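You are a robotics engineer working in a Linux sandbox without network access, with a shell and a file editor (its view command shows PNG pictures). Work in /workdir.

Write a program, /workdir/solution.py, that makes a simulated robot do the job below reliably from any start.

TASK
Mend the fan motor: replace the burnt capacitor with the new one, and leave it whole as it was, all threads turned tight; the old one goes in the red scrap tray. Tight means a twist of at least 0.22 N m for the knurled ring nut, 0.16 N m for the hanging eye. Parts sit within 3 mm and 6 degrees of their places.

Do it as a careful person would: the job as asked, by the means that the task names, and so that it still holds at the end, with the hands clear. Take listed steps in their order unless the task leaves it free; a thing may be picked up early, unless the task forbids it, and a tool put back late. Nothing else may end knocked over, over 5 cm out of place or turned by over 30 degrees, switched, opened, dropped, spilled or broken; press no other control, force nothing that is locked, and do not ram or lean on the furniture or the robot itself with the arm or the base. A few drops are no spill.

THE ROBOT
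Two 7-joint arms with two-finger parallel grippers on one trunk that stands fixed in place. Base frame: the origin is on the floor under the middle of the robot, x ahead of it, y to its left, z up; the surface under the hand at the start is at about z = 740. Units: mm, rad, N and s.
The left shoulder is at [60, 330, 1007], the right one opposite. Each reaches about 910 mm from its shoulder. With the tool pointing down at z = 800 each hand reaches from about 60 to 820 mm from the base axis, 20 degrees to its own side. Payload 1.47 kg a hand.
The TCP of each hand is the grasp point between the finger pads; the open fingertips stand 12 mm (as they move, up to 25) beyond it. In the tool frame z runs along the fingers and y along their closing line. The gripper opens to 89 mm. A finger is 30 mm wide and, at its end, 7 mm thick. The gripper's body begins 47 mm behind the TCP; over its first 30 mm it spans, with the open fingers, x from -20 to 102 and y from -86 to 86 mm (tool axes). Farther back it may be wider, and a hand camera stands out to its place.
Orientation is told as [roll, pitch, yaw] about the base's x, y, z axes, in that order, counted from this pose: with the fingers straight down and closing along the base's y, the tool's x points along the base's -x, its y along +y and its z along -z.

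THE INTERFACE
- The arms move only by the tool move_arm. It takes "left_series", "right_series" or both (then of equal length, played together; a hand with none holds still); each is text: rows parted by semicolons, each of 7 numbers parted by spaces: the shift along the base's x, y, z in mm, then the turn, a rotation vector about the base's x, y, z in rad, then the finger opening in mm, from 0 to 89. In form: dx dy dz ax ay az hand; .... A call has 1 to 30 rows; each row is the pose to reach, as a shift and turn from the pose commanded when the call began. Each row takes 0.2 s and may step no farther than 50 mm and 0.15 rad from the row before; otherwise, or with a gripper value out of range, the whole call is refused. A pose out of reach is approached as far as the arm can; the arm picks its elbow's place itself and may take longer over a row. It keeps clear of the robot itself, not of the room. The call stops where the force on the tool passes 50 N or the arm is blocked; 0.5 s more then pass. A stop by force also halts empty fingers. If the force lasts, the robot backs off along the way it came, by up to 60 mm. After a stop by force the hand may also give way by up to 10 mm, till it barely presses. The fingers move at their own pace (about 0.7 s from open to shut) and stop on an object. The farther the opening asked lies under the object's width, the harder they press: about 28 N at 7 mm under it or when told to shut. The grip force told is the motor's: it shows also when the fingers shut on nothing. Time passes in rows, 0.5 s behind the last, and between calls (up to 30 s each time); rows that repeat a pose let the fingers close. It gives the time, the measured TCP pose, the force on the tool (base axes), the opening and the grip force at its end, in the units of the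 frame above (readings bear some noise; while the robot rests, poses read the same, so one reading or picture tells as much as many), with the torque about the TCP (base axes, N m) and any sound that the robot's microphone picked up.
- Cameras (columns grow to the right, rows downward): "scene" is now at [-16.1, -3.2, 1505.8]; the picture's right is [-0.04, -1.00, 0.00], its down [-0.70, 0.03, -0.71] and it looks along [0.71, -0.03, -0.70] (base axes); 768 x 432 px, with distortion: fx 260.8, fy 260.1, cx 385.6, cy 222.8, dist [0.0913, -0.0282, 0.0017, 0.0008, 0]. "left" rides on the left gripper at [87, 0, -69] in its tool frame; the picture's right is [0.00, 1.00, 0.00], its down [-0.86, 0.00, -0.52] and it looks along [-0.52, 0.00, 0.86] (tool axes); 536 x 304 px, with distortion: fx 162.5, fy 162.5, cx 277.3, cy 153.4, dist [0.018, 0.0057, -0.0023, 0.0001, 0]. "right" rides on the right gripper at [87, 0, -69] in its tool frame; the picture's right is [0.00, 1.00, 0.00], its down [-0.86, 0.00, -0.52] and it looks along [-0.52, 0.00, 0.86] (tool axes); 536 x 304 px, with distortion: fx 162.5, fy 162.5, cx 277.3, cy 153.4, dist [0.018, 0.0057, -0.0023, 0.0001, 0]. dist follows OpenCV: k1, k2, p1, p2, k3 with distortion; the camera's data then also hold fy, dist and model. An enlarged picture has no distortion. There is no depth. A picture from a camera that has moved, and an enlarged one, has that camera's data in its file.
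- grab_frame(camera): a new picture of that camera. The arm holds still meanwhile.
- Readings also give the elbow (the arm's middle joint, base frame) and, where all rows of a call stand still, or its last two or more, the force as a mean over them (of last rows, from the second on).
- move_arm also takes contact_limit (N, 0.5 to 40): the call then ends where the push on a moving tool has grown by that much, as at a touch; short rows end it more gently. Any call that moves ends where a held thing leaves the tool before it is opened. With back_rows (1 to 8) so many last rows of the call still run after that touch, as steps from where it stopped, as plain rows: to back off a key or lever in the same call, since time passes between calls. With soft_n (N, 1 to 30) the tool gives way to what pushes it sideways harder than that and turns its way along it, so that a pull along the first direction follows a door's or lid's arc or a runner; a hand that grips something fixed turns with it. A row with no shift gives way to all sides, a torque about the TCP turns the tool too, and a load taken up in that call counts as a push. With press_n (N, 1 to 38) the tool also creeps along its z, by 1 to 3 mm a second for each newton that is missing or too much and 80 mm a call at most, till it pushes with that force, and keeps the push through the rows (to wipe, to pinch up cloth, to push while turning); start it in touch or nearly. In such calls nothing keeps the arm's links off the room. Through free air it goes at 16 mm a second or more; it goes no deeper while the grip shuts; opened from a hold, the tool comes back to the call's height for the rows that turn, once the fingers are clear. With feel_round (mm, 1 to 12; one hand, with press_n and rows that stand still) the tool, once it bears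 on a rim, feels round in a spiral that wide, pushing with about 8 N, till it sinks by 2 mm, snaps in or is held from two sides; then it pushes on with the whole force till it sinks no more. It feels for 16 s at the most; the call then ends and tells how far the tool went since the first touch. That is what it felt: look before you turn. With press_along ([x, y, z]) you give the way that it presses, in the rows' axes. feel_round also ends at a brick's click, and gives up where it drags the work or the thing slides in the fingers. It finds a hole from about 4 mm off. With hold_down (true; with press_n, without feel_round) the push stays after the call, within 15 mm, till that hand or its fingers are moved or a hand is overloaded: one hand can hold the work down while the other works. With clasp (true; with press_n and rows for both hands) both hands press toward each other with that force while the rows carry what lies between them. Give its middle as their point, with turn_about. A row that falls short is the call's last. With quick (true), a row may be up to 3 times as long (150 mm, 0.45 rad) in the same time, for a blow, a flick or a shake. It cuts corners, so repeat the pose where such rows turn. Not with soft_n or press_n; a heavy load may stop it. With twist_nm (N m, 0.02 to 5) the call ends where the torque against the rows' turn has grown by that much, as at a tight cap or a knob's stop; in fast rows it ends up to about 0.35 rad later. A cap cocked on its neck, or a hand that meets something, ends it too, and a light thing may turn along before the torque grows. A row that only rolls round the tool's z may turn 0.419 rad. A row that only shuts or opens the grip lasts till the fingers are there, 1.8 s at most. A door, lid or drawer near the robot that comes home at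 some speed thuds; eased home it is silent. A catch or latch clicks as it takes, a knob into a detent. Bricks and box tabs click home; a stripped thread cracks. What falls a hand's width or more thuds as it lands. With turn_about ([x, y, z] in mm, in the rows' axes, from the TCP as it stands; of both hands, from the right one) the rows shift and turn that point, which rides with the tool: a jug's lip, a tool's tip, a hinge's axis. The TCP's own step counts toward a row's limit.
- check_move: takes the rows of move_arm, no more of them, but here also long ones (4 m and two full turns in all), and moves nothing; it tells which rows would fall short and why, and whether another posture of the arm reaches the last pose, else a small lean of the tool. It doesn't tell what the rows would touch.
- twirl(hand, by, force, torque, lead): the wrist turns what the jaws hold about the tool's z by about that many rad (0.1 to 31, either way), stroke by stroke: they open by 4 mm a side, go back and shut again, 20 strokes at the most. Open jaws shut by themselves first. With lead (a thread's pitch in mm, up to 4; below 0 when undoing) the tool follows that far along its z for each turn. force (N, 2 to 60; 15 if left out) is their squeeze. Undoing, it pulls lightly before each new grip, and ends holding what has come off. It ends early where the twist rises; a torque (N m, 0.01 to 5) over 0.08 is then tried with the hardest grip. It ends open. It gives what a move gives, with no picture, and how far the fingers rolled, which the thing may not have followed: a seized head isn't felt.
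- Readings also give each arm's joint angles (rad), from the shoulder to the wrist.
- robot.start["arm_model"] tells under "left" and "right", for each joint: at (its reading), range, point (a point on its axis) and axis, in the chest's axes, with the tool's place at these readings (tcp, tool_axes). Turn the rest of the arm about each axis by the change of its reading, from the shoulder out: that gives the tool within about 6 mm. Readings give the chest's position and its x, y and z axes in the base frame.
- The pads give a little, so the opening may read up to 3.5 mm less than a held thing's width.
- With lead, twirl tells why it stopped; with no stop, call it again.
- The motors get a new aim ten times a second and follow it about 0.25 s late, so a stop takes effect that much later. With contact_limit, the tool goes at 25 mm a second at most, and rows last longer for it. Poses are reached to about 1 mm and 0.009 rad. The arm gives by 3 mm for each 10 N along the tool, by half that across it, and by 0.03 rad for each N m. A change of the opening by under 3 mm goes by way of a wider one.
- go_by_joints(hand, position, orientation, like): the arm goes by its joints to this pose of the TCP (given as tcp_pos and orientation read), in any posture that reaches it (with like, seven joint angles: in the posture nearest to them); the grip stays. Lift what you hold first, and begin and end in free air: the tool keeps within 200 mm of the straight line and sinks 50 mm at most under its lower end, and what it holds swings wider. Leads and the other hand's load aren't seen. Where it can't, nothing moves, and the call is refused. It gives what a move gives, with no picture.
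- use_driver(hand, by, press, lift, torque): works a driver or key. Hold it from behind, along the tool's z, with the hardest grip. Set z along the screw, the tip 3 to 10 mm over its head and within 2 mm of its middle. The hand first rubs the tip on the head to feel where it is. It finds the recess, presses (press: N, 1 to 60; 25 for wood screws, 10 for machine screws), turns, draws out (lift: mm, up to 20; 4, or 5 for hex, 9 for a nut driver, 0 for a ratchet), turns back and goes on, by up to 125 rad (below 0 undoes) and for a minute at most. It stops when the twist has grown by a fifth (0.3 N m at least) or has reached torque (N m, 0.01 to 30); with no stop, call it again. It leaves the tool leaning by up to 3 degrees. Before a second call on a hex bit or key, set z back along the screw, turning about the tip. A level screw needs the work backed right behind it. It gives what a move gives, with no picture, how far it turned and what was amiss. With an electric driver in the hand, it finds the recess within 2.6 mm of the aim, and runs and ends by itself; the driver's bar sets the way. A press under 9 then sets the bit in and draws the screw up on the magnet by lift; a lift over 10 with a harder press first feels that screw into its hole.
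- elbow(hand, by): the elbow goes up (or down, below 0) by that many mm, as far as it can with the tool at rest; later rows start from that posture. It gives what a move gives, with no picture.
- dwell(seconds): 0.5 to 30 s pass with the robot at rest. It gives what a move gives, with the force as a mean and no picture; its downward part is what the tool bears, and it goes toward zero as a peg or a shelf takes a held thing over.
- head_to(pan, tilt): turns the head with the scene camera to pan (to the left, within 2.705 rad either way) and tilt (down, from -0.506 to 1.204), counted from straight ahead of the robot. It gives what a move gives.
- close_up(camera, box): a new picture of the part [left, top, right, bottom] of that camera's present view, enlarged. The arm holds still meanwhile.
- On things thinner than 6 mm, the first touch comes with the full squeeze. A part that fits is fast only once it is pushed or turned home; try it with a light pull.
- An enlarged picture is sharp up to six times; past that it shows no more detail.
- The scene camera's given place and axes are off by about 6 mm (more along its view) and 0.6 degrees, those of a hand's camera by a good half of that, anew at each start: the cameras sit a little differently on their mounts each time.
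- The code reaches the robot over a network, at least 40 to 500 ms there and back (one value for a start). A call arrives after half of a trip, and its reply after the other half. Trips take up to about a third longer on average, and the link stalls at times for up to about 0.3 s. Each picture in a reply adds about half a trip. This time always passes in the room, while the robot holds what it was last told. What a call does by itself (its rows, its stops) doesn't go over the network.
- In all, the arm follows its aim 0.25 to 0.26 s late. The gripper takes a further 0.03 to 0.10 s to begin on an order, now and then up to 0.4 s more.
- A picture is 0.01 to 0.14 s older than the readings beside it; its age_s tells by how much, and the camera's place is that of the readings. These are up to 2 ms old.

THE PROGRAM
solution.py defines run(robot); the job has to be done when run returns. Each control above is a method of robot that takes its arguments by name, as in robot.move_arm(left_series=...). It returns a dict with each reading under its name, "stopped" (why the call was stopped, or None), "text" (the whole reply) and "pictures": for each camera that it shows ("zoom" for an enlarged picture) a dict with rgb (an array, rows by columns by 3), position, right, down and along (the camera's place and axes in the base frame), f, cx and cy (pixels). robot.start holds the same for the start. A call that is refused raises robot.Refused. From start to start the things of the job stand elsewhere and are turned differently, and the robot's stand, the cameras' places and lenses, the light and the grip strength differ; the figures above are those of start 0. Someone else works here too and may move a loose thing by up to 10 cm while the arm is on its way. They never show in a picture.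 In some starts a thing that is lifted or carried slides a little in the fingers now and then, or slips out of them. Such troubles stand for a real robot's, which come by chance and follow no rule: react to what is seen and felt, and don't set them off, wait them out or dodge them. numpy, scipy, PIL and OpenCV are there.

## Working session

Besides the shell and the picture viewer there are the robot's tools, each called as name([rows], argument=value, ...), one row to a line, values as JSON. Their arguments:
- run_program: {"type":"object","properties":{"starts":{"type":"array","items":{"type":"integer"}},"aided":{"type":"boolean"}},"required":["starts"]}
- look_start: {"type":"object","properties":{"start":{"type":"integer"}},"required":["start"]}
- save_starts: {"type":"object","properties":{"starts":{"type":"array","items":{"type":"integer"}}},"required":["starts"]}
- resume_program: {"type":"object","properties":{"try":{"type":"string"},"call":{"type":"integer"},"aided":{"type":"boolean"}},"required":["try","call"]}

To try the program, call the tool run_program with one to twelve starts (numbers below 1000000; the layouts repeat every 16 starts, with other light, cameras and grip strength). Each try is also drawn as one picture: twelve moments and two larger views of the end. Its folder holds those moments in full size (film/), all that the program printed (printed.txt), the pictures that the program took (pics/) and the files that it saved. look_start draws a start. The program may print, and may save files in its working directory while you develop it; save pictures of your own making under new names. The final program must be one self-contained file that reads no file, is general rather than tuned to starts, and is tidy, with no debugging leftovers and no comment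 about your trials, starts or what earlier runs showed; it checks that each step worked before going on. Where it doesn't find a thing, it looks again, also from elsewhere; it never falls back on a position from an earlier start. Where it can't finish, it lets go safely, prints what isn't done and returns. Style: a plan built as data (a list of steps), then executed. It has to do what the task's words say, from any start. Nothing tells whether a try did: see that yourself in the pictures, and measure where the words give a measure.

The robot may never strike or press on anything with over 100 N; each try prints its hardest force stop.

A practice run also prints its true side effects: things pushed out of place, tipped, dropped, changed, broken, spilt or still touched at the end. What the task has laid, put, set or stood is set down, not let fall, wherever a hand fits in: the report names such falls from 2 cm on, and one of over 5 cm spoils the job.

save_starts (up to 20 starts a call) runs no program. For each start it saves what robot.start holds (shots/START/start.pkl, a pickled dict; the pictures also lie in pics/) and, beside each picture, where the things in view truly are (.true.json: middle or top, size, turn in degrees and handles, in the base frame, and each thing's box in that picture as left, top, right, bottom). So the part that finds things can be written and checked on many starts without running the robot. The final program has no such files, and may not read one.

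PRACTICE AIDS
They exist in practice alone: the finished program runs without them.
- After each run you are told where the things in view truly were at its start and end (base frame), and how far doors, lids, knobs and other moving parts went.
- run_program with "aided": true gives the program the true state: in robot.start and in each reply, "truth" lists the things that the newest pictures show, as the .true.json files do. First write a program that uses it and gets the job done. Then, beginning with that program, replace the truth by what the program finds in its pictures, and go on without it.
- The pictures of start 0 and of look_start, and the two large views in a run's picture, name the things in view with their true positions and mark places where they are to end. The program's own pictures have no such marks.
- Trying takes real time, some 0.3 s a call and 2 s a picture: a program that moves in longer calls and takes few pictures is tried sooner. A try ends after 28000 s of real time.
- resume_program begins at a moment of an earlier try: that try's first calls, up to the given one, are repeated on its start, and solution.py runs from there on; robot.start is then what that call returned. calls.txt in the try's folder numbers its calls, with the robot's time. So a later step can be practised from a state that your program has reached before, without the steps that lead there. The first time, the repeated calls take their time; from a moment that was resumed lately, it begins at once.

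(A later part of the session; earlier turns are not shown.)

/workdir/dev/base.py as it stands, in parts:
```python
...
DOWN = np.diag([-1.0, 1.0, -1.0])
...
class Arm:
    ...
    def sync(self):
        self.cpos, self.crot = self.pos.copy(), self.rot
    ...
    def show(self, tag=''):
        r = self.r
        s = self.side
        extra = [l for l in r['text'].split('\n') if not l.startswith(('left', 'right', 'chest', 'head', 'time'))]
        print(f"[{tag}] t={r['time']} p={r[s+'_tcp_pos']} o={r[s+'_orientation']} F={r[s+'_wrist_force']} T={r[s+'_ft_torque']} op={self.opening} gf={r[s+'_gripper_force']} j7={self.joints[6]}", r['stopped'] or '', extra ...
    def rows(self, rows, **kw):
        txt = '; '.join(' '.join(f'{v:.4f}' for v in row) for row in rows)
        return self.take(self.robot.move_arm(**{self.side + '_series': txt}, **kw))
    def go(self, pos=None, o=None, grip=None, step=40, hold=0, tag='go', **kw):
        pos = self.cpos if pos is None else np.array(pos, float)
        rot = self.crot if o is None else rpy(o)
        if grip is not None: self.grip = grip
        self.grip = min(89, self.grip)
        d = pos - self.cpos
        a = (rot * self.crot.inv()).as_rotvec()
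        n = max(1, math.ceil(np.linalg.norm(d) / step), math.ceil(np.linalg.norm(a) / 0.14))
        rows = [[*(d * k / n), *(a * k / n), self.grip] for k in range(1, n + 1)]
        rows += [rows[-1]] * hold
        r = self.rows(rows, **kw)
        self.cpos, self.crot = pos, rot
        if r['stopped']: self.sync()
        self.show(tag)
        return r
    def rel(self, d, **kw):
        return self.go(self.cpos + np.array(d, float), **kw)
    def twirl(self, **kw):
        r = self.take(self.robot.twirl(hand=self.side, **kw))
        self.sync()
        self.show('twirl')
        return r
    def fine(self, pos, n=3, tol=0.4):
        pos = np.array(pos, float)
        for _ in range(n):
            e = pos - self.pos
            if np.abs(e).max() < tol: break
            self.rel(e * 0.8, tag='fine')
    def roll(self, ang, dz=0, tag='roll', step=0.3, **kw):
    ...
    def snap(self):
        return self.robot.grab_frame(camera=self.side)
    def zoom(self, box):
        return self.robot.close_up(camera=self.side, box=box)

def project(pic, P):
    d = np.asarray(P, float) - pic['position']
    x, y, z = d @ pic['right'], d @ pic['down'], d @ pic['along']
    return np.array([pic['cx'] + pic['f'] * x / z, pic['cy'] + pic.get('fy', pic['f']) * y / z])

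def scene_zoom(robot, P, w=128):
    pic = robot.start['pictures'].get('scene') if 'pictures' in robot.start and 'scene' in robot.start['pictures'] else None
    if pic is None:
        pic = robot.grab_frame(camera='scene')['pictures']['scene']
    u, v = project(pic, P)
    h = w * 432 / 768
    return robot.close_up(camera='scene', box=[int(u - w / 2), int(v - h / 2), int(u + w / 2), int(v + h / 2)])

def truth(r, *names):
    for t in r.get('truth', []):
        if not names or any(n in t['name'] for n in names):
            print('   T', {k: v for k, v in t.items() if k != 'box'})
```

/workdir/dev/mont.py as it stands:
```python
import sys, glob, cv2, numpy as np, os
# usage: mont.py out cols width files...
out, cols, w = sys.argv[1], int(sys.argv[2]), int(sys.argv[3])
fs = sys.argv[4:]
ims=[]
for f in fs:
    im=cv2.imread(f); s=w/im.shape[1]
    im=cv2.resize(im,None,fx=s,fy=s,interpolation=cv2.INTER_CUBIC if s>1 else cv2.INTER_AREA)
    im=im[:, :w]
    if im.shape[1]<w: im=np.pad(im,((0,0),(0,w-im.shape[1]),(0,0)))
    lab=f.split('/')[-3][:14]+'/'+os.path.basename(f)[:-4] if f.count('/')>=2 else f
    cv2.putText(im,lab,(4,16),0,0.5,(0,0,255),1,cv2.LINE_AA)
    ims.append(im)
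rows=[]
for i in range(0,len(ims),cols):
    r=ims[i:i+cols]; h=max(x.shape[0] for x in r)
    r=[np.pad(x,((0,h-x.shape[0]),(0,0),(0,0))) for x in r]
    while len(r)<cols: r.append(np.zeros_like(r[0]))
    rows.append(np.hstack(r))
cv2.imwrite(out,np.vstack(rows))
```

```bash
cd /workdir; d=$(ls -d runs/* | tail -1); cat $d/printed.txt | cut -c1-260 | head -30; python3 dev/mont.py dev/m.png 2 600 $(ls $d/pics/*.png | grep -v /000_ | sed -n '1p') $(ls $d/pics/*.png | tail -3)
```

```text
[go] t=2.0 p=[327.5, -330.5, 1147.6] o=[0.002, 0.0, 0.0] F=[0.1, 1.0, 0.6] T=[-0.01, 0.0, 0.02] op=89.0 gf=0.0 j7=-2.866  
[go] t=5.9 p=[698.9, 151.2, 1000.4] o=[0.0, 0.002, 1.572] F=[-0.1, -0.7, 0.6] T=[0.0, 0.01, -0.03] op=89.3 gf=0.1 j7=-1.491  
[go] t=8.1 p=[698.6, 151.2, 939.2] o=[0.0, 0.002, 1.571] F=[-0.1, 0.2, 0.0] T=[0.02, 0.02, 0.01] op=55.1 gf=0.0 j7=-1.543  
[fine] t=8.9 p=[700.2, 150.1, 938.3] o=[0.0, 0.002, 1.572] F=[0.7, -0.6, -0.7] T=[0.02, -0.03, 0.02] op=55.1 gf=0.1 j7=-1.539  
[shut] t=10.2 p=[700.0, 150.2, 938.4] o=[0.0, 0.002, 1.571] F=[-0.5, -0.1, 0.2] T=[0.0, 0.02, -0.01] op=8.6 gf=28.0 j7=-1.539  
[break] t=11.2 p=[700.0, 150.2, 938.4] o=[0.0, 0.002, 1.709] F=[0.2, 0.5, 0.1] T=[0.01, -0.01, -0.28] op=8.6 gf=28.0 j7=-1.405  
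[roll] t=13.8 p=[700.0, 149.8, 939.1] o=[-0.002, -0.002, -1.571] F=[-5.6, 2.3, 2.4] T=[0.0, 0.0, -0.02] op=8.6 gf=27.7 j7=1.489  
[pull] t=15.3 p=[699.9, 149.8, 939.1] o=[-0.002, -0.002, -1.572] F=[-0.1, -0.2, 0.0] T=[0.0, 0.07, 0.0] op=8.6 gf=27.8 j7=1.489 stopped in row 3 (left hand): the force on the tool changed by as much as was asked; the commanded pose now lies on the row's line, 
[back] t=16.2 p=[700.1, 149.8, 939.1] o=[-0.003, -0.002, -1.572] F=[-8.0, 1.9, 1.8] T=[0.03, 0.04, -0.03] op=8.6 gf=28.0 j7=1.491  
[open] t=17.9 p=[700.1, 149.7, 939.3] o=[-0.002, -0.002, -1.572] F=[0.4, 0.7, 0.3] T=[0.02, 0.0, 0.0] op=54.9 gf=0.1 j7=1.491  
[roll] t=20.1 p=[702.3, 149.8, 936.8] o=[0.0, -0.002, 1.569] F=[-0.3, -0.4, 0.8] T=[-0.04, -0.04, -0.01] op=54.9 gf=0.0 j7=-1.529  
   T {'name': 'hanging eye', 'centre': [700.0, 150.0, 921.0], 'size': [41.0, 22.0, 52.0], 'yaw': 90.0, 'tilt': 0, 'foot_top_z': [895.0, 947.0]}
[shut] t=21.5 p=[700.2, 148.3, 939.2] o=[0.004, 0.0, 1.569] F=[-8.6, 0.5, 4.7] T=[-0.01, 0.12, -0.02] op=8.4 gf=27.5 j7=-1.527  
[break] t=22.4 p=[700.5, 148.3, 939.2] o=[0.005, 0.0, 1.719] F=[-8.8, 1.4, 4.5] T=[0.06, 0.03, 0.01] op=8.4 gf=28.5 j7=-1.381  
[roll] t=25.1 p=[700.2, 151.6, 939.9] o=[-0.003, -0.002, -1.569] F=[-9.1, 4.1, 3.6] T=[0.02, 0.2, -0.05] op=8.4 gf=28.0 j7=1.492  
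[pull] t=26.6 p=[700.1, 151.6, 939.9] o=[-0.003, -0.002, -1.567] F=[-0.4, 0.3, -0.7] T=[-0.01, 0.0, -0.01] op=8.4 gf=27.9 j7=1.494 stopped in row 3 (left hand): the force on the tool changed by as much as was asked; the commanded pose now lies on the row's lin
[back] t=27.4 p=[700.1, 151.6, 939.9] o=[-0.003, 0.0, -1.566] F=[-5.6, 2.7, 1.8] T=[-0.06, 0.01, -0.04] op=8.4 gf=27.8 j7=1.497  
[open] t=29.1 p=[700.1, 151.4, 940.0] o=[-0.003, -0.002, -1.566] F=[0.3, -0.2, -1.0] T=[0.02, 0.02, 0.02] op=54.9 gf=0.0 j7=1.496  
[roll] t=31.4 p=[700.7, 148.8, 939.5] o=[-0.003, -0.003, 1.573] F=[0.2, -0.5, 0.7] T=[-0.02, 0.0, -0.01] op=54.9 gf=0.1 j7=-1.532  
   T {'name': 'hanging eye', 'centre': [700.0, 150.0, 922.0], 'size': [41.0, 22.0, 52.0], 'yaw': -90.0, 'tilt': 0, 'foot_top_z': [895.0, 948.0]}
[shut] t=32.8 p=[699.9, 149.4, 939.9] o=[-0.002, -0.003, 1.576] F=[-2.3, -0.1, 2.5] T=[0.0, 0.07, -0.01] op=8.2 gf=27.7 j7=-1.529  
[break] t=33.6 p=[700.0, 149.5, 939.9] o=[0.0, -0.003, 1.722] F=[-4.7, -0.3, 1.9] T=[-0.02, 0.01, 0.01] op=8.2 gf=27.5 j7=-1.386  
[roll] t=36.3 p=[700.1, 150.2, 940.7] o=[-0.007, -0.002, -1.562] F=[-5.3, 2.5, 1.0] T=[-0.02, -0.01, -0.05] op=8.2 gf=28.3 j7=1.511  
[pull] t=37.9 p=[700.1, 150.2, 940.7] o=[-0.009, -0.002, -1.557] F=[-4.8, 0.6, 2.0] T=[-0.06, -0.07, 0.04] op=8.2 gf=28.1 j7=1.518 stopped in row 3 (left hand): the force on the tool changed by as much as was asked; the commanded pose now lies on the row's lin
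[back] t=38.7 p=[700.2, 150.2, 940.7] o=[-0.009, 0.0, -1.557] F=[-13.0, 5.4, 5.1] T=[0.01, 0.13, 0.0] op=8.2 gf=27.6 j7=1.52  
[open] t=40.4 p=[700.2, 150.3, 940.5] o=[-0.007, -0.002, -1.554] F=[0.2, 0.3, 0.0] T=[0.0, 0.01, 0.01] op=55.4 gf=0.0 j7=1.522  
[roll] t=42.6 p=[702.2, 148.2, 939.6] o=[-0.004, -0.002, 1.569] F=[0.4, 0.1, 0.3] T=[0.01, 0.04, 0.0] op=55.4 gf=0.1 j7=-1.508  
   T {'name': 'hanging eye', 'centre': [700.0, 150.0, 922.0], 'size': [41.0, 22.0, 52.0], 'yaw': 91.0, 'tilt': 0, 'foot_top_z': [896.0, 949.0]}
[shut] t=44.1 p=[700.0, 147.4, 940.2] o=[0.003, -0.002, 1.574] F=[-6.3, 1.6, 4.1] T=[-0.01, 0.19, 0.02] op=8.3 gf=27.9 j7=-1.501  
[break] t=44.9 p=[700.4, 147.5, 940.3] o=[0.003, -0.002, 1.721] F=[-5.1, 0.2, 2.8] T=[0.02, 0.08, 0.0] op=8.3 gf=27.8 j7=-1.358  
```

View /workdir/dev/m.png

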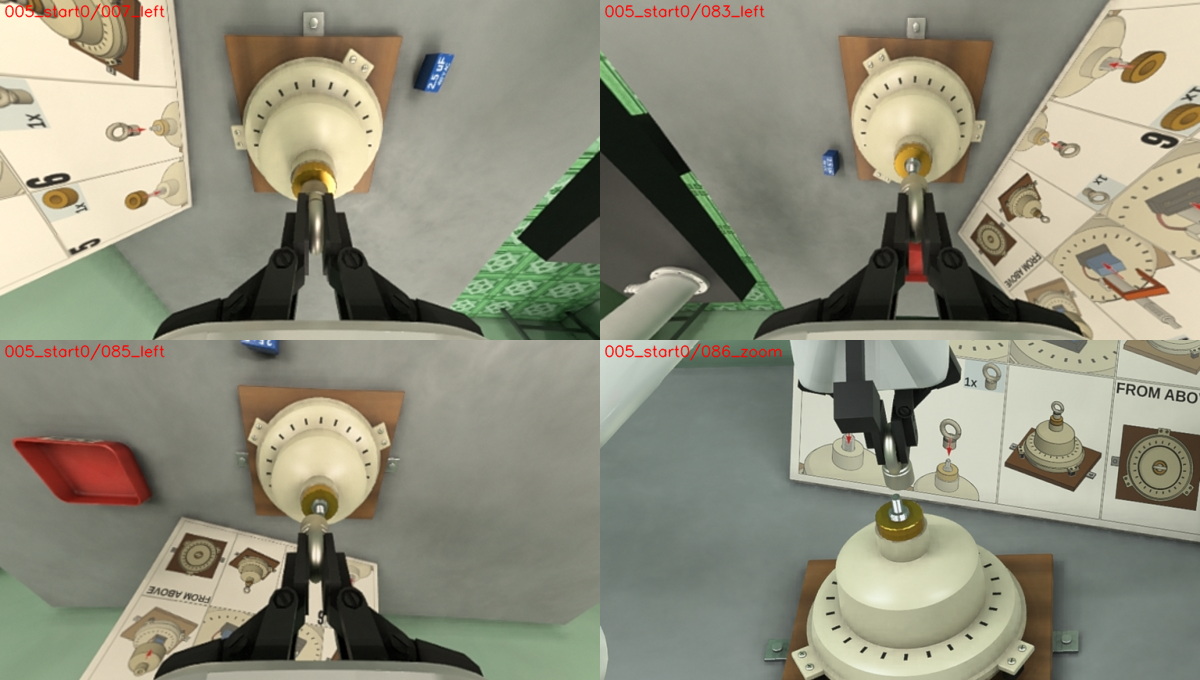

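```bash
cd /workdir; python3 - <<'EOF'
s=open('dev/base.py').read()
s=s.replace("""r['stopped'] or '', extra or '')""","""'STOP' if r['stopped'] else '', [e[:110] for e in extra] or '')""")
s=s.replace("""        r = self.rows(rows, **kw)
        self.cpos, self.crot = pos, rot
        if r['stopped']: self.sync()""","""        p0, c0 = self.pos.copy(), self.cpos.copy()
        r = self.rows(rows, **kw)
        self.cpos, self.crot = pos, rot
        if r['stopped'] and d @ d > 0:
            self.cpos = c0 + d * ((self.pos - c0) @ d) / (d @ d)""")
open('dev/base.py','w').write(s)
EOF
cat > dev/e4.py <<'EOF'
def run(robot):
    L, R = Arm(robot, 'left'), Arm(robot, 'right')
    L.grip = 0
    L.go([560, 330, 973], o=[0,0,0])
    L.go([560, 330, 800])
    L.go([560, 330, 780], contact_limit=4, step=3)
    L.go(grip=50)
    L.go([560, 330, 860])
    truth(L.snap(), 'eye')
    L.go([500, 400, 860])
    for g in [89, 70, 55, 40, 25, 10, 0]:
        L.go([500, 400, 772], grip=g, tag='-')
        L.go([500, 400, 745], contact_limit=3, step=2, tag='touch')
    L.go([500, 400, 960], grip=60)
    L.go([700, 150, 960], o=[0,0,0.3])
    L.go([700, 150, 903], step=20)
    L.fine([700,150,903])
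    L.twirl(by=-31, force=25, lead=-1.5)
    truth(L.snap(), 'nut')
EOF
cat dev/base.py dev/e4.py > solution.py
```

```text
(no output)
```

resume_program(try="005_start0", call=70, aided=true)

```text
start 0: the program ran to its end; ended at 209 s after 29 calls; force stops 0; side effects: none; picture: runs/006_start0/film.png
truly, at the start (base frame, mm): canopy middle [700.0, 150.0, 840.0], turned -90.0 degrees; new capacitor middle [556.0, 76.0, 754.0], turned -96.0 degrees; knurled ring nut middle [700.0, 150.0, 884.0], turned -90.0 degrees; hanging eye middle [700.0, 150.0, 920.0], turned -90.0 degrees; fan scrap tray top [730.0, -210.0, 744.0], turned -90.0 degrees
truly, at the end (base frame, mm): canopy middle [700.0, 150.0, 840.0], turned -90.0 degrees; new capacitor middle [556.0, 76.0, 754.0], turned -96.0 degrees; knurled ring nut middle [700.0, 150.0, 888.0], turned -138.0 degrees; hanging eye middle [557.0, 329.0, 766.0], turned 0.0 degrees; fan scrap tray top [730.0, -210.0, 744.0], turned -90.0 degrees; leaflet middle [963.0, 70.0, 873.0], turned -105.0 degrees; red scrap tray middle [730.0, -210.0, 755.0], turned -90.0 degrees
-0.02, 0.01, 0.01] op=40.3 gf=0.1 j7=-2.85  
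[touch] t=122.8 p=[501.9, 400.1, 764.2] o=[-0.002, 0.0, 0.0] F=[-0.2, 0.8, -0.6] T=[0.0, 0.01, -0.01] op=40.3 gf=0.0 j7=-2.834 STOP ['stopped in row 6 (left hand): the force on the tool changed by as much as was asked; the commanded pose now li']
[-] t=124.2 p=[500.7, 400.4, 771.3] o=[-0.002, 0.0, 0.0] F=[0.0, -0.1, 0.0] T=[-0.02, -0.02, 0.0] op=25.0 gf=0.1 j7=-2.852  
[touch] t=125.8 p=[501.3, 400.6, 765.3] o=[-0.002, 0.0, 0.0] F=[-0.1, 0.0, 0.7] T=[0.01, -0.01, -0.04] op=25.0 gf=0.0 j7=-2.838 STOP ['stopped in row 5 (left hand): the force on the tool changed by as much as was asked; the commanded pose now li']
[-] t=127.2 p=[501.6, 399.5, 771.5] o=[-0.002, 0.0, 0.0] F=[-0.8, 0.3, 0.5] T=[0.0, -0.01, 0.0] op=9.8 gf=0.1 j7=-2.852  
[touch] t=129.0 p=[501.8, 400.7, 765.2] o=[-0.002, 0.0, 0.0] F=[0.8, 0.9, -0.7] T=[-0.05, 0.0, -0.02] op=9.8 gf=0.0 j7=-2.84 STOP ['stopped in row 6 (left hand): the force on the tool changed by as much as was asked; the commanded pose now li']
[-] t=129.8 p=[501.5, 400.9, 772.4] o=[0.0, 0.0, 0.0] F=[-0.4, -0.2, -0.3] T=[0.0, 0.01, -0.01] op=0.3 gf=22.7 j7=-2.855  
[touch] t=131.7 p=[501.7, 400.9, 764.3] o=[-0.002, 0.0, 0.0] F=[0.7, -0.2, 0.9] T=[-0.02, -0.02, 0.01] op=0.3 gf=22.6 j7=-2.84 STOP ['stopped in row 6 (left hand): the force on the tool changed by as much as was asked; the commanded pose now li']
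[go] t=133.4 p=[500.1, 404.2, 957.6] o=[-0.004, 0.002, 0.0] F=[0.0, -0.1, -0.6] T=[-0.03, -0.02, -0.01] op=60.3 gf=0.1 j7=-2.85  
[go] t=136.1 p=[704.1, 150.0, 958.9] o=[-0.007, 0.002, 0.3] F=[-0.3, 0.1, 0.3] T=[0.01, -0.04, 0.04] op=60.3 gf=0.1 j7=-2.299  
[go] t=137.3 p=[701.0, 152.3, 900.8] o=[-0.002, 0.002, 0.3] F=[0.6, -0.1, -0.2] T=[-0.04, 0.0, 0.01] op=60.3 gf=0.0 j7=-2.255  
[fine] t=138.2 p=[701.1, 149.9, 903.1] o=[-0.004, 0.002, 0.3] F=[0.4, 0.5, 0.5] T=[0.0, 0.01, 0.01] op=60.3 gf=0.1 j7=-2.255  
[fine] t=139.0 p=[699.9, 149.1, 902.9] o=[-0.004, 0.002, 0.3] F=[0.5, -0.3, 0.2] T=[-0.01, 0.0, -0.03] op=60.3 gf=0.0 j7=-2.253  
[fine] t=139.8 p=[700.0, 150.4, 904.0] o=[-0.004, 0.002, 0.3] F=[-0.6, -0.2, -0.5] T=[0.01, 0.0, 0.02] op=60.3 gf=0.1 j7=-2.255  
[twirl] t=208.7 p=[700.4, 149.1, 908.2] o=[0.004, -0.008, -0.569] F=[1.0, -0.4, -0.3] T=[-0.05, 0.01, 0.0] op=53.2 gf=0.1 j7=2.742  ['fingers rolled: -17.977', 'strokes: 6']
   T {'name': 'knurled ring nut', 'centre': [700.0, 150.0, 888.0], 'size': [36.0, 36.0, 12.0], 'yaw': -138.0, 'tilt': 0, 'foot_top_z': [882.0, 894.0]}
```

```bash
cd /workdir; d=$(ls -d runs/* | tail -1); cat $d/printed.txt | grep -v '^\[-' | cut -c1-200 | head -16; tail -3 $d/calls.txt; python3 dev/mont.py dev/m.png 2 600 $(ls $d/pics/*.png | tail -2)
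```

```text
[go] t=101.7 p=[559.8, 327.2, 975.5] o=[-0.002, 0.004, 0.0] F=[0.1, -0.2, -0.9] T=[0.05, -0.01, 0.02] op=8.6 gf=27.8 j7=-3.061  
[go] t=103.3 p=[560.1, 327.4, 801.3] o=[-0.002, 0.002, 0.0] F=[-0.7, -0.7, 0.1] T=[0.06, -0.03, -0.01] op=8.6 gf=27.8 j7=-2.871  
[go] t=104.8 p=[560.7, 329.9, 793.3] o=[-0.003, 0.002, 0.0] F=[-0.1, -0.2, 0.4] T=[-0.01, -0.02, 0.0] op=8.6 gf=27.6 j7=-2.866 STOP ['stopped in row 4 (left hand): the force on the tool changed by as 
[go] t=106.0 p=[561.0, 329.9, 793.2] o=[-0.003, 0.002, 0.0] F=[0.7, 0.1, 0.6] T=[0.0, -0.05, 0.01] op=49.8 gf=0.0 j7=-2.866  
[go] t=107.1 p=[562.1, 328.8, 858.3] o=[-0.003, 0.002, 0.002] F=[0.0, -0.2, -0.2] T=[0.0, -0.02, 0.01] op=49.8 gf=0.1 j7=-2.95  
   T {'name': 'hanging eye', 'centre': [557.0, 329.0, 766.0], 'size': [41.0, 22.0, 52.0], 'yaw': 0.0, 'tilt': 0, 'foot_top_z': [740.0, 792.0]}
[go] t=108.5 p=[502.0, 398.0, 857.5] o=[-0.002, 0.0, -0.002] F=[-0.8, -0.3, 0.5] T=[-0.01, -0.02, 0.02] op=49.8 gf=0.1 j7=-3.065  
[touch] t=112.8 p=[501.0, 401.0, 752.5] o=[-0.002, 0.002, 0.0] F=[0.6, 0.5, 1.2] T=[0.04, 0.0, 0.04] op=88.7 gf=0.0 j7=-2.81 STOP ['stopped in row 12 (left hand): the force on the tool changed by as m
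[touch] t=116.4 p=[500.1, 400.5, 758.9] o=[-0.002, 0.002, 0.0] F=[-0.6, 0.7, 0.5] T=[0.03, 0.03, 0.0] op=70.1 gf=0.0 j7=-2.824 STOP ['stopped in row 8 (left hand): the force on the tool changed by as 
[touch] t=120.1 p=[500.7, 400.1, 762.1] o=[-0.002, 0.002, 0.0] F=[-0.7, -0.4, 0.0] T=[0.02, -0.01, 0.03] op=54.9 gf=0.1 j7=-2.831 STOP ['stopped in row 9 (left hand): the force on the tool changed by 
[touch] t=122.8 p=[501.9, 400.1, 764.2] o=[-0.002, 0.0, 0.0] F=[-0.2, 0.8, -0.6] T=[0.0, 0.01, -0.01] op=40.3 gf=0.0 j7=-2.834 STOP ['stopped in row 6 (left hand): the force on the tool changed by as 
[touch] t=125.8 p=[501.3, 400.6, 765.3] o=[-0.002, 0.0, 0.0] F=[-0.1, 0.0, 0.7] T=[0.01, -0.01, -0.04] op=25.0 gf=0.0 j7=-2.838 STOP ['stopped in row 5 (left hand): the force on the tool changed by as
[touch] t=129.0 p=[501.8, 400.7, 765.2] o=[-0.002, 0.0, 0.0] F=[0.8, 0.9, -0.7] T=[-0.05, 0.0, -0.02] op=9.8 gf=0.0 j7=-2.84 STOP ['stopped in row 6 (left hand): the force on the tool changed by as mu
[touch] t=131.7 p=[501.7, 400.9, 764.3] o=[-0.002, 0.0, 0.0] F=[0.7, -0.2, 0.9] T=[-0.02, -0.02, 0.01] op=0.3 gf=22.6 j7=-2.84 STOP ['stopped in row 6 (left hand): the force on the tool changed by as 
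[go] t=133.4 p=[500.1, 404.2, 957.6] o=[-0.004, 0.002, 0.0] F=[0.0, -0.1, -0.6] T=[-0.03, -0.02, -0.01] op=60.3 gf=0.1 j7=-2.85  
[go] t=136.1 p=[704.1, 150.0, 958.9] o=[-0.007, 0.002, 0.3] F=[-0.3, 0.1, 0.3] T=[0.01, -0.04, 0.04] op=60.3 gf=0.1 j7=-2.299  
97 139.8 s move_arm
98 208.7 s twirl
99 208.8 s grab_frame
```

View /workdir/dev/m.png

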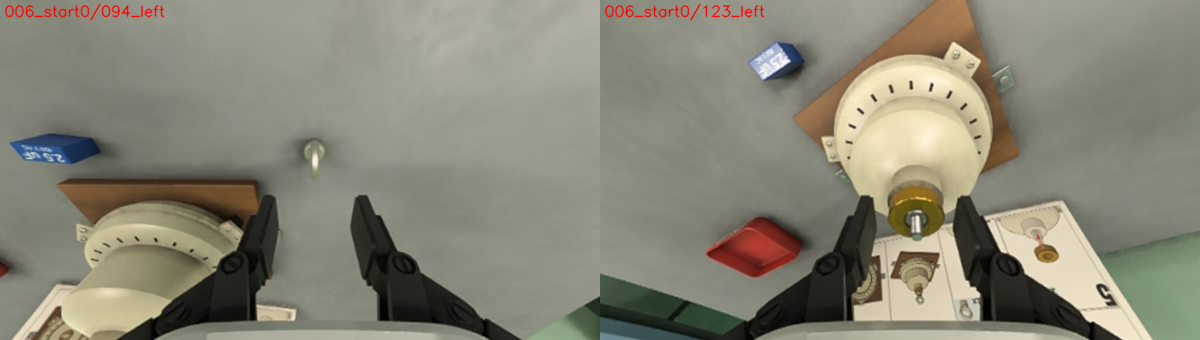

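```bash
cd /workdir; python3 - <<'EOF'
s=open('dev/base.py').read()
s=s.replace("""[e[:110] for e in extra] or '')""","""[e[:110] for e in extra if not e.startswith('stopped')] or '')""")
open('dev/base.py','w').write(s)
EOF
cat > dev/e5.py <<'EOF'
def run(robot):
    L, R = Arm(robot, 'left'), Arm(robot, 'right')
    L.grip = 50
    z = 908.0
    for k in range(8):
        L.roll(-2.85 - L.joints[6], step=0.41, tag='-')
        L.fine([700,150,z], n=2)
        L.go(grip=0, tag='shut')
        L.roll(5.7, 1.36, step=0.41)
        z += 1.36
        r = L.rel([0,0,6], contact_limit=6, step=2, tag='pull')
        if not r['stopped'] and L.force[2] > -4:
            break
        L.go(grip=50, tag='-')
        truth(L.snap(), 'nut')
    L.rel([0,0,40], step=10)
    L.roll(-2.85 - L.joints[6], step=0.41, tag='-')
    truth(L.snap(), 'nut')
    scene_zoom(robot,[700,150,900], 64)
    L.go([620, 400, 950], o=[0,0,0])
    L.go([620, 400, 775])
    L.go([620, 400, 755], contact_limit=4, step=3)
    L.go(grip=55)
    L.go([620, 400, 850])
    truth(L.snap(), 'nut')
    L.go([620, 400, 960], grip=60)
    L.go([700, 150, 960], o=[0,0,0.3])
    L.zoom([235, 130, 320, 200])
    L.go([700, 150, 885], step=20)
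    L.fine([700,150,885])
    L.go(grip=0, tag='shut')
    L.rel([0,0,10], step=3, contact_limit=15)
    L.rel([0,0,110], step=15)
    truth(L.snap())
    L.go([480, 230, 1005], o=[0,0,0])
    L.go([480, 230, 835])
    L.go([480, 230, 810], contact_limit=4, step=3)
    L.go(grip=60)
    L.go([480, 230, 960])
    L.go([690, 150, 960])
    truth(L.snap())
    L.zoom([225, 90, 330, 190])
EOF
cat dev/base.py dev/e5.py > solution.py
```

```text
(no output)
```

resume_program(try="006_start0", call=99, aided=true)

```text
start 0: the program ran to its end; ended at 297 s after 60 calls; force stops 0; side effects: none; picture: runs/007_start0/film.png
truly, at the start (base frame, mm): canopy middle [700.0, 150.0, 840.0], turned -90.0 degrees; new capacitor middle [556.0, 76.0, 754.0], turned -96.0 degrees; knurled ring nut middle [700.0, 150.0, 884.0], turned -90.0 degrees; hanging eye middle [700.0, 150.0, 920.0], turned -90.0 degrees; fan scrap tray top [730.0, -210.0, 744.0], turned -90.0 degrees
truly, at the end (base frame, mm): canopy middle [481.0, 230.0, 778.0], turned -107.0 degrees; new capacitor middle [556.0, 76.0, 754.0], turned -96.0 degrees; retaining clip middle [669.0, 150.0, 822.0], turned -90.0 degrees; knurled ring nut middle [619.0, 401.0, 746.0], turned 113.0 degrees; hanging eye middle [557.0, 329.0, 766.0], turned 0.0 degrees; burnt capacitor middle [669.0, 150.0, 820.0], turned -90.0 degrees; fan scrap tray top [730.0, -210.0, 744.0], turned -90.0 degrees; leaflet middle [963.0, 70.0, 873.0], turned -105.0 degrees; red scrap tray middle [730.0, -210.0, 755.0], turned -90.0 degrees
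aw': -90.0, 'tilt': 0, 'foot_top_z': [806.0, 834.0]}
   T {'name': 'fan scrap tray', 'top': [730.0, -210.0, 744.0], 'size': [124.0, 94.0], 'yaw': -90.0}
   T {'name': 'leaflet', 'centre': [963.0, 70.0, 873.0], 'size': [420.0, 193.0, 265.0], 'yaw': -105.0, 'tilt': 0, 'foot_top_z': [740.0, 1005.0]}
   T {'name': 'red scrap tray', 'centre': [730.0, -210.0, 755.0], 'size': [130.0, 100.0, 30.0], 'yaw': -90.0, 'tilt': 0, 'foot_top_z': [740.0, 770.0]}
[go] t=287.7 p=[480.3, 230.3, 1004.1] o=[-0.003, 0.002, 0.007] F=[0.0, 0.0, -0.2] T=[0.02, 0.0, 0.0] op=39.5 gf=28.0 j7=-3.039  
[go] t=289.3 p=[481.4, 231.6, 833.6] o=[-0.003, 0.0, 0.007] F=[0.0, -0.9, -0.7] T=[0.03, 0.02, -0.02] op=39.5 gf=27.5 j7=-2.803  
[go] t=291.1 p=[480.5, 230.1, 823.7] o=[-0.003, 0.0, 0.007] F=[-1.9, 0.0, 1.3] T=[0.01, -0.05, -0.01] op=39.5 gf=27.2 j7=-2.758 STOP 
[go] t=292.2 p=[480.5, 230.1, 823.7] o=[-0.003, 0.0, 0.007] F=[0.7, 0.1, 0.2] T=[-0.03, 0.0, 0.0] op=59.7 gf=0.1 j7=-2.758  
[go] t=293.6 p=[481.0, 231.9, 959.8] o=[-0.004, -0.002, 0.005] F=[0.6, 0.0, 0.3] T=[-0.03, 0.0, 0.01] op=59.7 gf=0.0 j7=-3.026  
[go] t=296.2 p=[691.1, 149.4, 960.5] o=[-0.004, 0.0, 0.005] F=[-0.2, -0.1, -0.1] T=[0.03, 0.02, 0.01] op=59.7 gf=0.1 j7=-2.637  
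   T {'name': 'canopy', 'centre': [481.0, 230.0, 778.0], 'size': [119.0, 119.0, 76.0], 'yaw': -107.0, 'tilt': 0, 'foot_top_z': [740.0, 816.0]}
   T {'name': 'new capacitor', 'centre': [556.0, 76.0, 754.0], 'size': [38.0, 18.0, 28.0], 'yaw': -96.0, 'tilt': 0, 'foot_top_z': [740.0, 768.0]}
   T {'name': 'retaining clip', 'centre': [669.0, 150.0, 822.0], 'size': [52.0, 12.0, 32.0], 'yaw': -90.0, 'tilt': 0, 'foot_top_z': [806.0, 838.0]}
   T {'name': 'knurled ring nut', 'centre': [619.0, 401.0, 746.0], 'size': [36.0, 36.0, 12.0], 'yaw': 113.0, 'tilt': 0, 'foot_top_z': [740.0, 752.0]}
   T {'name': 'hanging eye', 'centre': [557.0, 329.0, 766.0], 'size': [41.0, 22.0, 52.0], 'yaw': 0.0, 'tilt': 0, 'foot_top_z': [740.0, 792.0]}
   T {'name': 'burnt capacitor', 'centre': [669.0, 150.0, 820.0], 'size': [38.0, 18.0, 28.0], 'yaw': -90.0, 'tilt': 0, 'foot_top_z': [806.0, 834.0]}
   T {'name': 'fan scrap tray', 'top': [730.0, -210.0, 744.0], 'size': [124.0, 94.0], 'yaw': -90.0}
   T {'name': 'leaflet', 'centre': [963.0, 70.0, 873.0], 'size': [420.0, 193.0, 265.0], 'yaw': -105.0, 'tilt': 0, 'foot_top_z': [740.0, 1005.0]}
   T {'name': 'red scrap tray', 'centre': [730.0, -210.0, 755.0], 'size': [130.0, 100.0, 30.0], 'yaw': -90.0, 'tilt': 0, 'foot_top_z': [740.0, 770.0]}
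```

```bash
cd /workdir; d=$(ls -d runs/* | tail -1); cat $d/printed.txt | grep -v '^\[-\|^\[fine' | cut -c1-170 | head -42; tail -1 $d/calls.txt; python3 dev/mont.py dev/m.png 2 640 $(ls $d/pics/*.png | tail -7)
```

```text
[shut] t=216.3 p=[699.5, 149.6, 907.8] o=[0.009, -0.012, 0.124] F=[-1.1, 0.3, -0.6] T=[0.03, -0.06, -0.01] op=35.9 gf=28.2 j7=-2.522  
[roll] t=219.8 p=[699.5, 150.0, 909.4] o=[0.009, -0.016, -0.462] F=[0.1, 0.8, 0.7] T=[0.04, 0.0, 0.0] op=35.9 gf=27.9 j7=2.838  
[pull] t=221.2 p=[699.5, 150.0, 909.4] o=[0.009, -0.015, -0.461] F=[0.0, 0.4, -0.5] T=[0.03, 0.01, 0.01] op=35.9 gf=27.7 j7=2.84 STOP 
   T {'name': 'knurled ring nut', 'centre': [700.0, 150.0, 890.0], 'size': [36.0, 36.0, 12.0], 'yaw': -172.0, 'tilt': 0, 'foot_top_z': [884.0, 896.0]}
[shut] t=228.8 p=[700.0, 149.6, 910.0] o=[0.011, -0.012, 0.134] F=[-0.1, -2.2, -0.1] T=[-0.01, 0.01, 0.02] op=36.0 gf=27.8 j7=-2.517  
[roll] t=232.2 p=[699.8, 149.6, 911.3] o=[0.01, -0.015, -0.446] F=[-0.6, 0.2, -0.9] T=[0.03, 0.03, -0.01] op=36.0 gf=28.2 j7=2.854  
[pull] t=233.6 p=[699.8, 149.6, 911.3] o=[0.01, -0.015, -0.448] F=[-0.3, 0.1, -0.8] T=[-0.01, -0.02, 0.04] op=36.0 gf=27.8 j7=2.854 STOP 
   T {'name': 'knurled ring nut', 'centre': [700.0, 150.0, 891.0], 'size': [36.0, 36.0, 12.0], 'yaw': 155.0, 'tilt': 0, 'foot_top_z': [885.0, 897.0]}
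[shut] t=241.1 p=[700.1, 149.8, 911.3] o=[0.007, -0.015, 0.127] F=[0.7, -2.6, -0.8] T=[0.0, -0.01, 0.01] op=36.0 gf=28.1 j7=-2.524  
[roll] t=244.7 p=[700.0, 149.8, 912.4] o=[0.009, -0.015, -0.452] F=[-4.8, 0.2, 2.9] T=[0.02, 0.02, -0.02] op=36.0 gf=28.0 j7=2.847  
[pull] t=246.3 p=[700.0, 149.8, 912.4] o=[0.009, -0.015, -0.452] F=[-0.8, -1.3, 0.0] T=[0.02, 0.02, 0.05] op=36.0 gf=28.0 j7=2.847 STOP 
   T {'name': 'knurled ring nut', 'centre': [700.0, 150.0, 892.0], 'size': [36.0, 36.0, 12.0], 'yaw': 121.0, 'tilt': 0, 'foot_top_z': [886.0, 898.0]}
[shut] t=253.8 p=[700.6, 149.9, 911.7] o=[0.007, -0.012, 0.132] F=[0.8, -1.2, -0.6] T=[0.0, 0.0, -0.01] op=35.2 gf=28.0 j7=-2.525  
[roll] t=257.2 p=[699.9, 149.6, 913.7] o=[0.012, -0.019, -0.447] F=[1.9, -1.1, -0.2] T=[-0.06, -0.04, 0.01] op=35.2 gf=27.6 j7=2.84  
[pull] t=258.5 p=[699.7, 151.5, 919.6] o=[0.012, -0.016, -0.452] F=[-0.4, -0.1, -0.7] T=[0.01, -0.01, -0.01] op=35.2 gf=28.4 j7=2.834  
[go] t=259.9 p=[700.5, 149.7, 958.7] o=[0.009, -0.009, -0.452] F=[-0.8, 0.0, -0.4] T=[-0.04, 0.02, -0.01] op=35.2 gf=27.5 j7=2.847  
   T {'name': 'knurled ring nut', 'centre': [699.0, 151.0, 940.0], 'size': [36.0, 36.0, 12.0], 'yaw': 121.0, 'tilt': 0, 'foot_top_z': [934.0, 946.0]}
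[go] t=266.3 p=[620.8, 402.0, 952.2] o=[0.0, 0.001, 0.002] F=[-0.3, -0.1, -1.2] T=[0.0, -0.03, 0.01] op=35.2 gf=27.5 j7=-3.06  
[go] t=267.9 p=[620.1, 400.9, 774.7] o=[-0.002, 0.0, 0.002] F=[-0.5, -0.8, 0.0] T=[0.02, 0.05, 0.03] op=35.2 gf=28.0 j7=-2.93  
[go] t=269.7 p=[620.0, 400.7, 765.6] o=[-0.002, 0.0, 0.002] F=[1.2, -0.1, -0.1] T=[0.01, 0.0, 0.0] op=35.2 gf=28.0 j7=-2.923 STOP 
[go] t=270.7 p=[620.0, 400.7, 765.5] o=[-0.002, 0.0, 0.002] F=[0.5, 0.1, 0.4] T=[-0.02, 0.03, -0.02] op=54.6 gf=0.1 j7=-2.923  
[go] t=271.9 p=[616.9, 402.0, 850.7] o=[-0.002, 0.0, 0.002] F=[0.1, -0.3, 0.2] T=[0.01, -0.01, 0.01] op=54.6 gf=0.0 j7=-2.997  
   T {'name': 'knurled ring nut', 'centre': [619.0, 401.0, 746.0], 'size': [36.0, 36.0, 12.0], 'yaw': 113.0, 'tilt': 0, 'foot_top_z': [740.0, 752.0]}
[go] t=273.4 p=[619.9, 402.2, 960.2] o=[-0.002, 0.0, 0.002] F=[0.2, -0.2, -1.0] T=[-0.02, -0.01, 0.03] op=59.9 gf=0.1 j7=-3.07  
[go] t=275.7 p=[699.9, 147.7, 957.3] o=[-0.002, -0.005, 0.304] F=[-0.5, 0.7, 0.9] T=[0.02, -0.01, -0.04] op=59.9 gf=0.0 j7=-2.367  
[go] t=277.4 p=[700.7, 149.7, 883.7] o=[-0.002, -0.004, 0.302] F=[0.1, -0.7, 0.3] T=[-0.01, 0.01, -0.02] op=59.9 gf=0.0 j7=-2.323  
[shut] t=281.6 p=[699.6, 148.8, 885.8] o=[-0.003, -0.004, 0.304] F=[-0.7, 0.4, -0.3] T=[-0.04, 0.02, 0.0] op=39.5 gf=27.7 j7=-2.321  
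[go] t=283.1 p=[700.4, 149.5, 895.8] o=[-0.002, -0.004, 0.302] F=[0.1, -0.5, 0.3] T=[0.0, 0.01, 0.0] op=39.5 gf=27.8 j7=-2.328  
[go] t=285.5 p=[700.4, 148.5, 1005.2] o=[-0.002, 0.002, 0.304] F=[0.3, -0.2, -0.5] T=[0.0, 0.0, -0.03] op=39.5 gf=27.8 j7=-2.398  
   T {'name': 'canopy', 'centre': [701.0, 148.0, 960.0], 'size': [119.0, 119.0, 76.0], 'yaw': -90.0, 'tilt': 0, 'foot_top_z': [921.0, 998.0]}
   T {'name': 'new capacitor', 'centre': [556.0, 76.0, 754.0], 'size': [38.0, 18.0, 28.0], 'yaw': -96.0, 'tilt': 0, 'foot_top_z': [740.0, 768.0]}
   T {'name': 'knurled ring nut', 'centre': [619.0, 401.0, 746.0], 'size': [36.0, 36.0, 12.0], 'yaw': 113.0, 'tilt': 0, 'foot_top_z': [740.0, 752.0]}
   T {'name': 'hanging eye', 'centre': [557.0, 329.0, 766.0], 'size': [41.0, 22.0, 52.0], 'yaw': 0.0, 'tilt': 0, 'foot_top_z': [740.0, 792.0]}
   T {'name': 'burnt capacitor', 'centre': [669.0, 150.0, 820.0], 'size': [38.0, 18.0, 28.0], 'yaw': -90.0, 'tilt': 0, 'foot_top_z': [806.0, 834.0]}
   T {'name': 'fan scrap tray', 'top': [730.0, -210.0, 744.0], 'size': [124.0, 94.0], 'yaw': -90.0}
   T {'name': 'leaflet', 'centre': [963.0, 70.0, 873.0], 'size': [420.0, 193.0, 265.0], 'yaw': -105.0, 'tilt': 0, 'foot_top_z': [740.0, 1005.0]}
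   T {'name': 'red scrap tray', 'centre': [730.0, -210.0, 755.0], 'size': [130.0, 100.0, 30.0], 'yaw': -90.0, 'tilt': 0, 'foot_top_z': [740.0, 770.0]}
[go] t=287.7 p=[480.3, 230.3, 1004.1] o=[-0.003, 0.002, 0.007] F=[0.0, 0.0, -0.2] T=[0.02, 0.0, 0.0] op=39.5 gf=28.0 j7=-3.039  
[go] t=289.3 p=[481.4, 231.6, 833.6] o=[-0.003, 0.0, 0.007] F=[0.0, -0.9, -0.7] T=[0.03, 0.02, -0.02] op=39.5 gf=27.5 j7=-2.803  
[go] t=291.1 p=[480.5, 230.1, 823.7] o=[-0.003, 0.0, 0.007] F=[-1.9, 0.0, 1.3] T=[0.01, -0.05, -0.01] op=39.5 gf=27.2 j7=-2.758 STOP 
[go] t=292.2 p=[480.5, 230.1, 823.7] o=[-0.003, 0.0, 0.007] F=[0.7, 0.1, 0.2] T=[-0.03, 0.0, 0.0] op=59.7 gf=0.1 j7=-2.758  
[go] t=293.6 p=[481.0, 231.9, 959.8] o=[-0.004, -0.002, 0.005] F=[0.6, 0.0, 0.3] T=[-0.03, 0.0, 0.01] op=59.7 gf=0.0 j7=-3.026  
159 296.6 s close_up
```

View /workdir/dev/m.png

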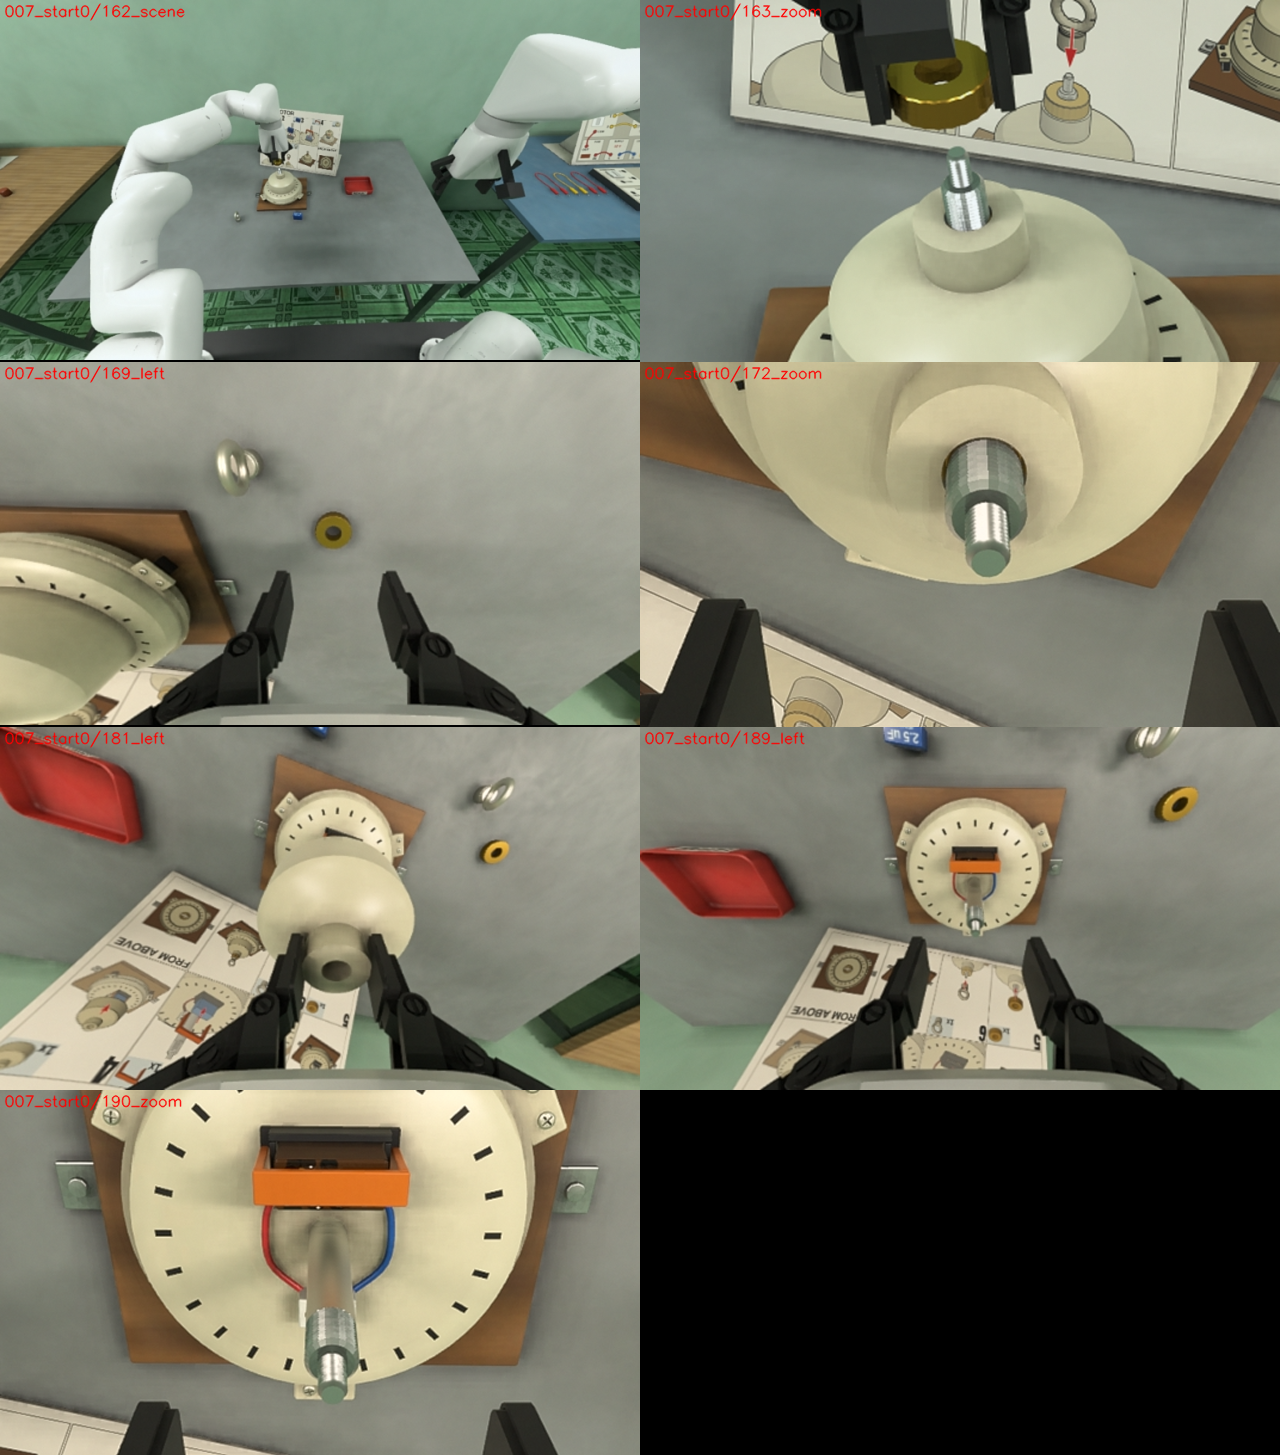

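```bash
cd /workdir; cat >> dev/base.py <<'EOF'

def cam_pic(arm):
    """Camera pose of the hand from nominal mount."""
    Rm = arm.rot.as_matrix() @ DOWN
    return dict(position=arm.pos + Rm @ [87, 0, -69], right=Rm @ [0, 1, 0], down=Rm @ [-0.856, 0, -0.517], along=Rm @ [-0.517, 0, 0.856], f=162.5, cx=277.3, cy=153.4)

def hz(arm, P, w=90):
    u, v = project(cam_pic(arm), P)
    h = w * 304 / 536
    u = np.clip(u, w/2, 536 - w/2); v = np.clip(v, h/2, 304 - h/2)
    return arm.zoom([int(u - w / 2), int(v - h / 2), int(u + w / 2), int(v + h / 2)])
EOF
cat > dev/e6.py <<'EOF'
def run(robot):
    L, R = Arm(robot, 'left'), Arm(robot, 'right')
    C = [669,150,820]
    L.go([640,150,890], o=[0,0,0], grip=89)
    hz(L, C, 130)
    L.go([640,150,950])
    L.go([669,230,950], o=[0,0,-0.0])
    L.go([669,100,950], o=[0,0,1.57])
    L.go([669,100,880])
    hz(L, C, 130)
    L.go([669,100,950])
    L.go([669,150,950], o=[0,0,0], grip=70)
    L.go([669,150,848], step=20)
    L.fine([669,150,848])
    L.go(grip=0, tag='shut')
    hz(L, C, 160)
    for k in range(8):
        L.rel([0,0,2], tag='up')
    L.rel([0,0,35], step=5)
    hz(L, L.pos - [0,0,25], 160)
    L.go([669,150,950])
    L.go([440,380,950], o=[0,0,0])
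    L.go([440,380,790])
    L.go([440,380,770], contact_limit=4, step=3)
    L.go(grip=70)
    L.go([440,380,850])
    truth(hz(L, [440,380,756]), 'clip')
    L.go([440,380,950])
    L.go([669,150,950], grip=60)
    L.go([669,150,880], grip=60)
    hz(L, C, 110)
    L.go([669,150,845], step=20)
    L.fine([669,150,845])
    L.go(grip=0, tag='shut')
    for k in range(8):
        L.rel([0,0,2], tag='up')
    L.rel([0,0,35], step=5)
    truth(hz(L, L.pos - [0,0,25], 160), 'burnt')
    hz(L, [669,150,806], 90)
EOF
cat dev/base.py dev/e6.py > solution.py
```

```text
(no output)
```

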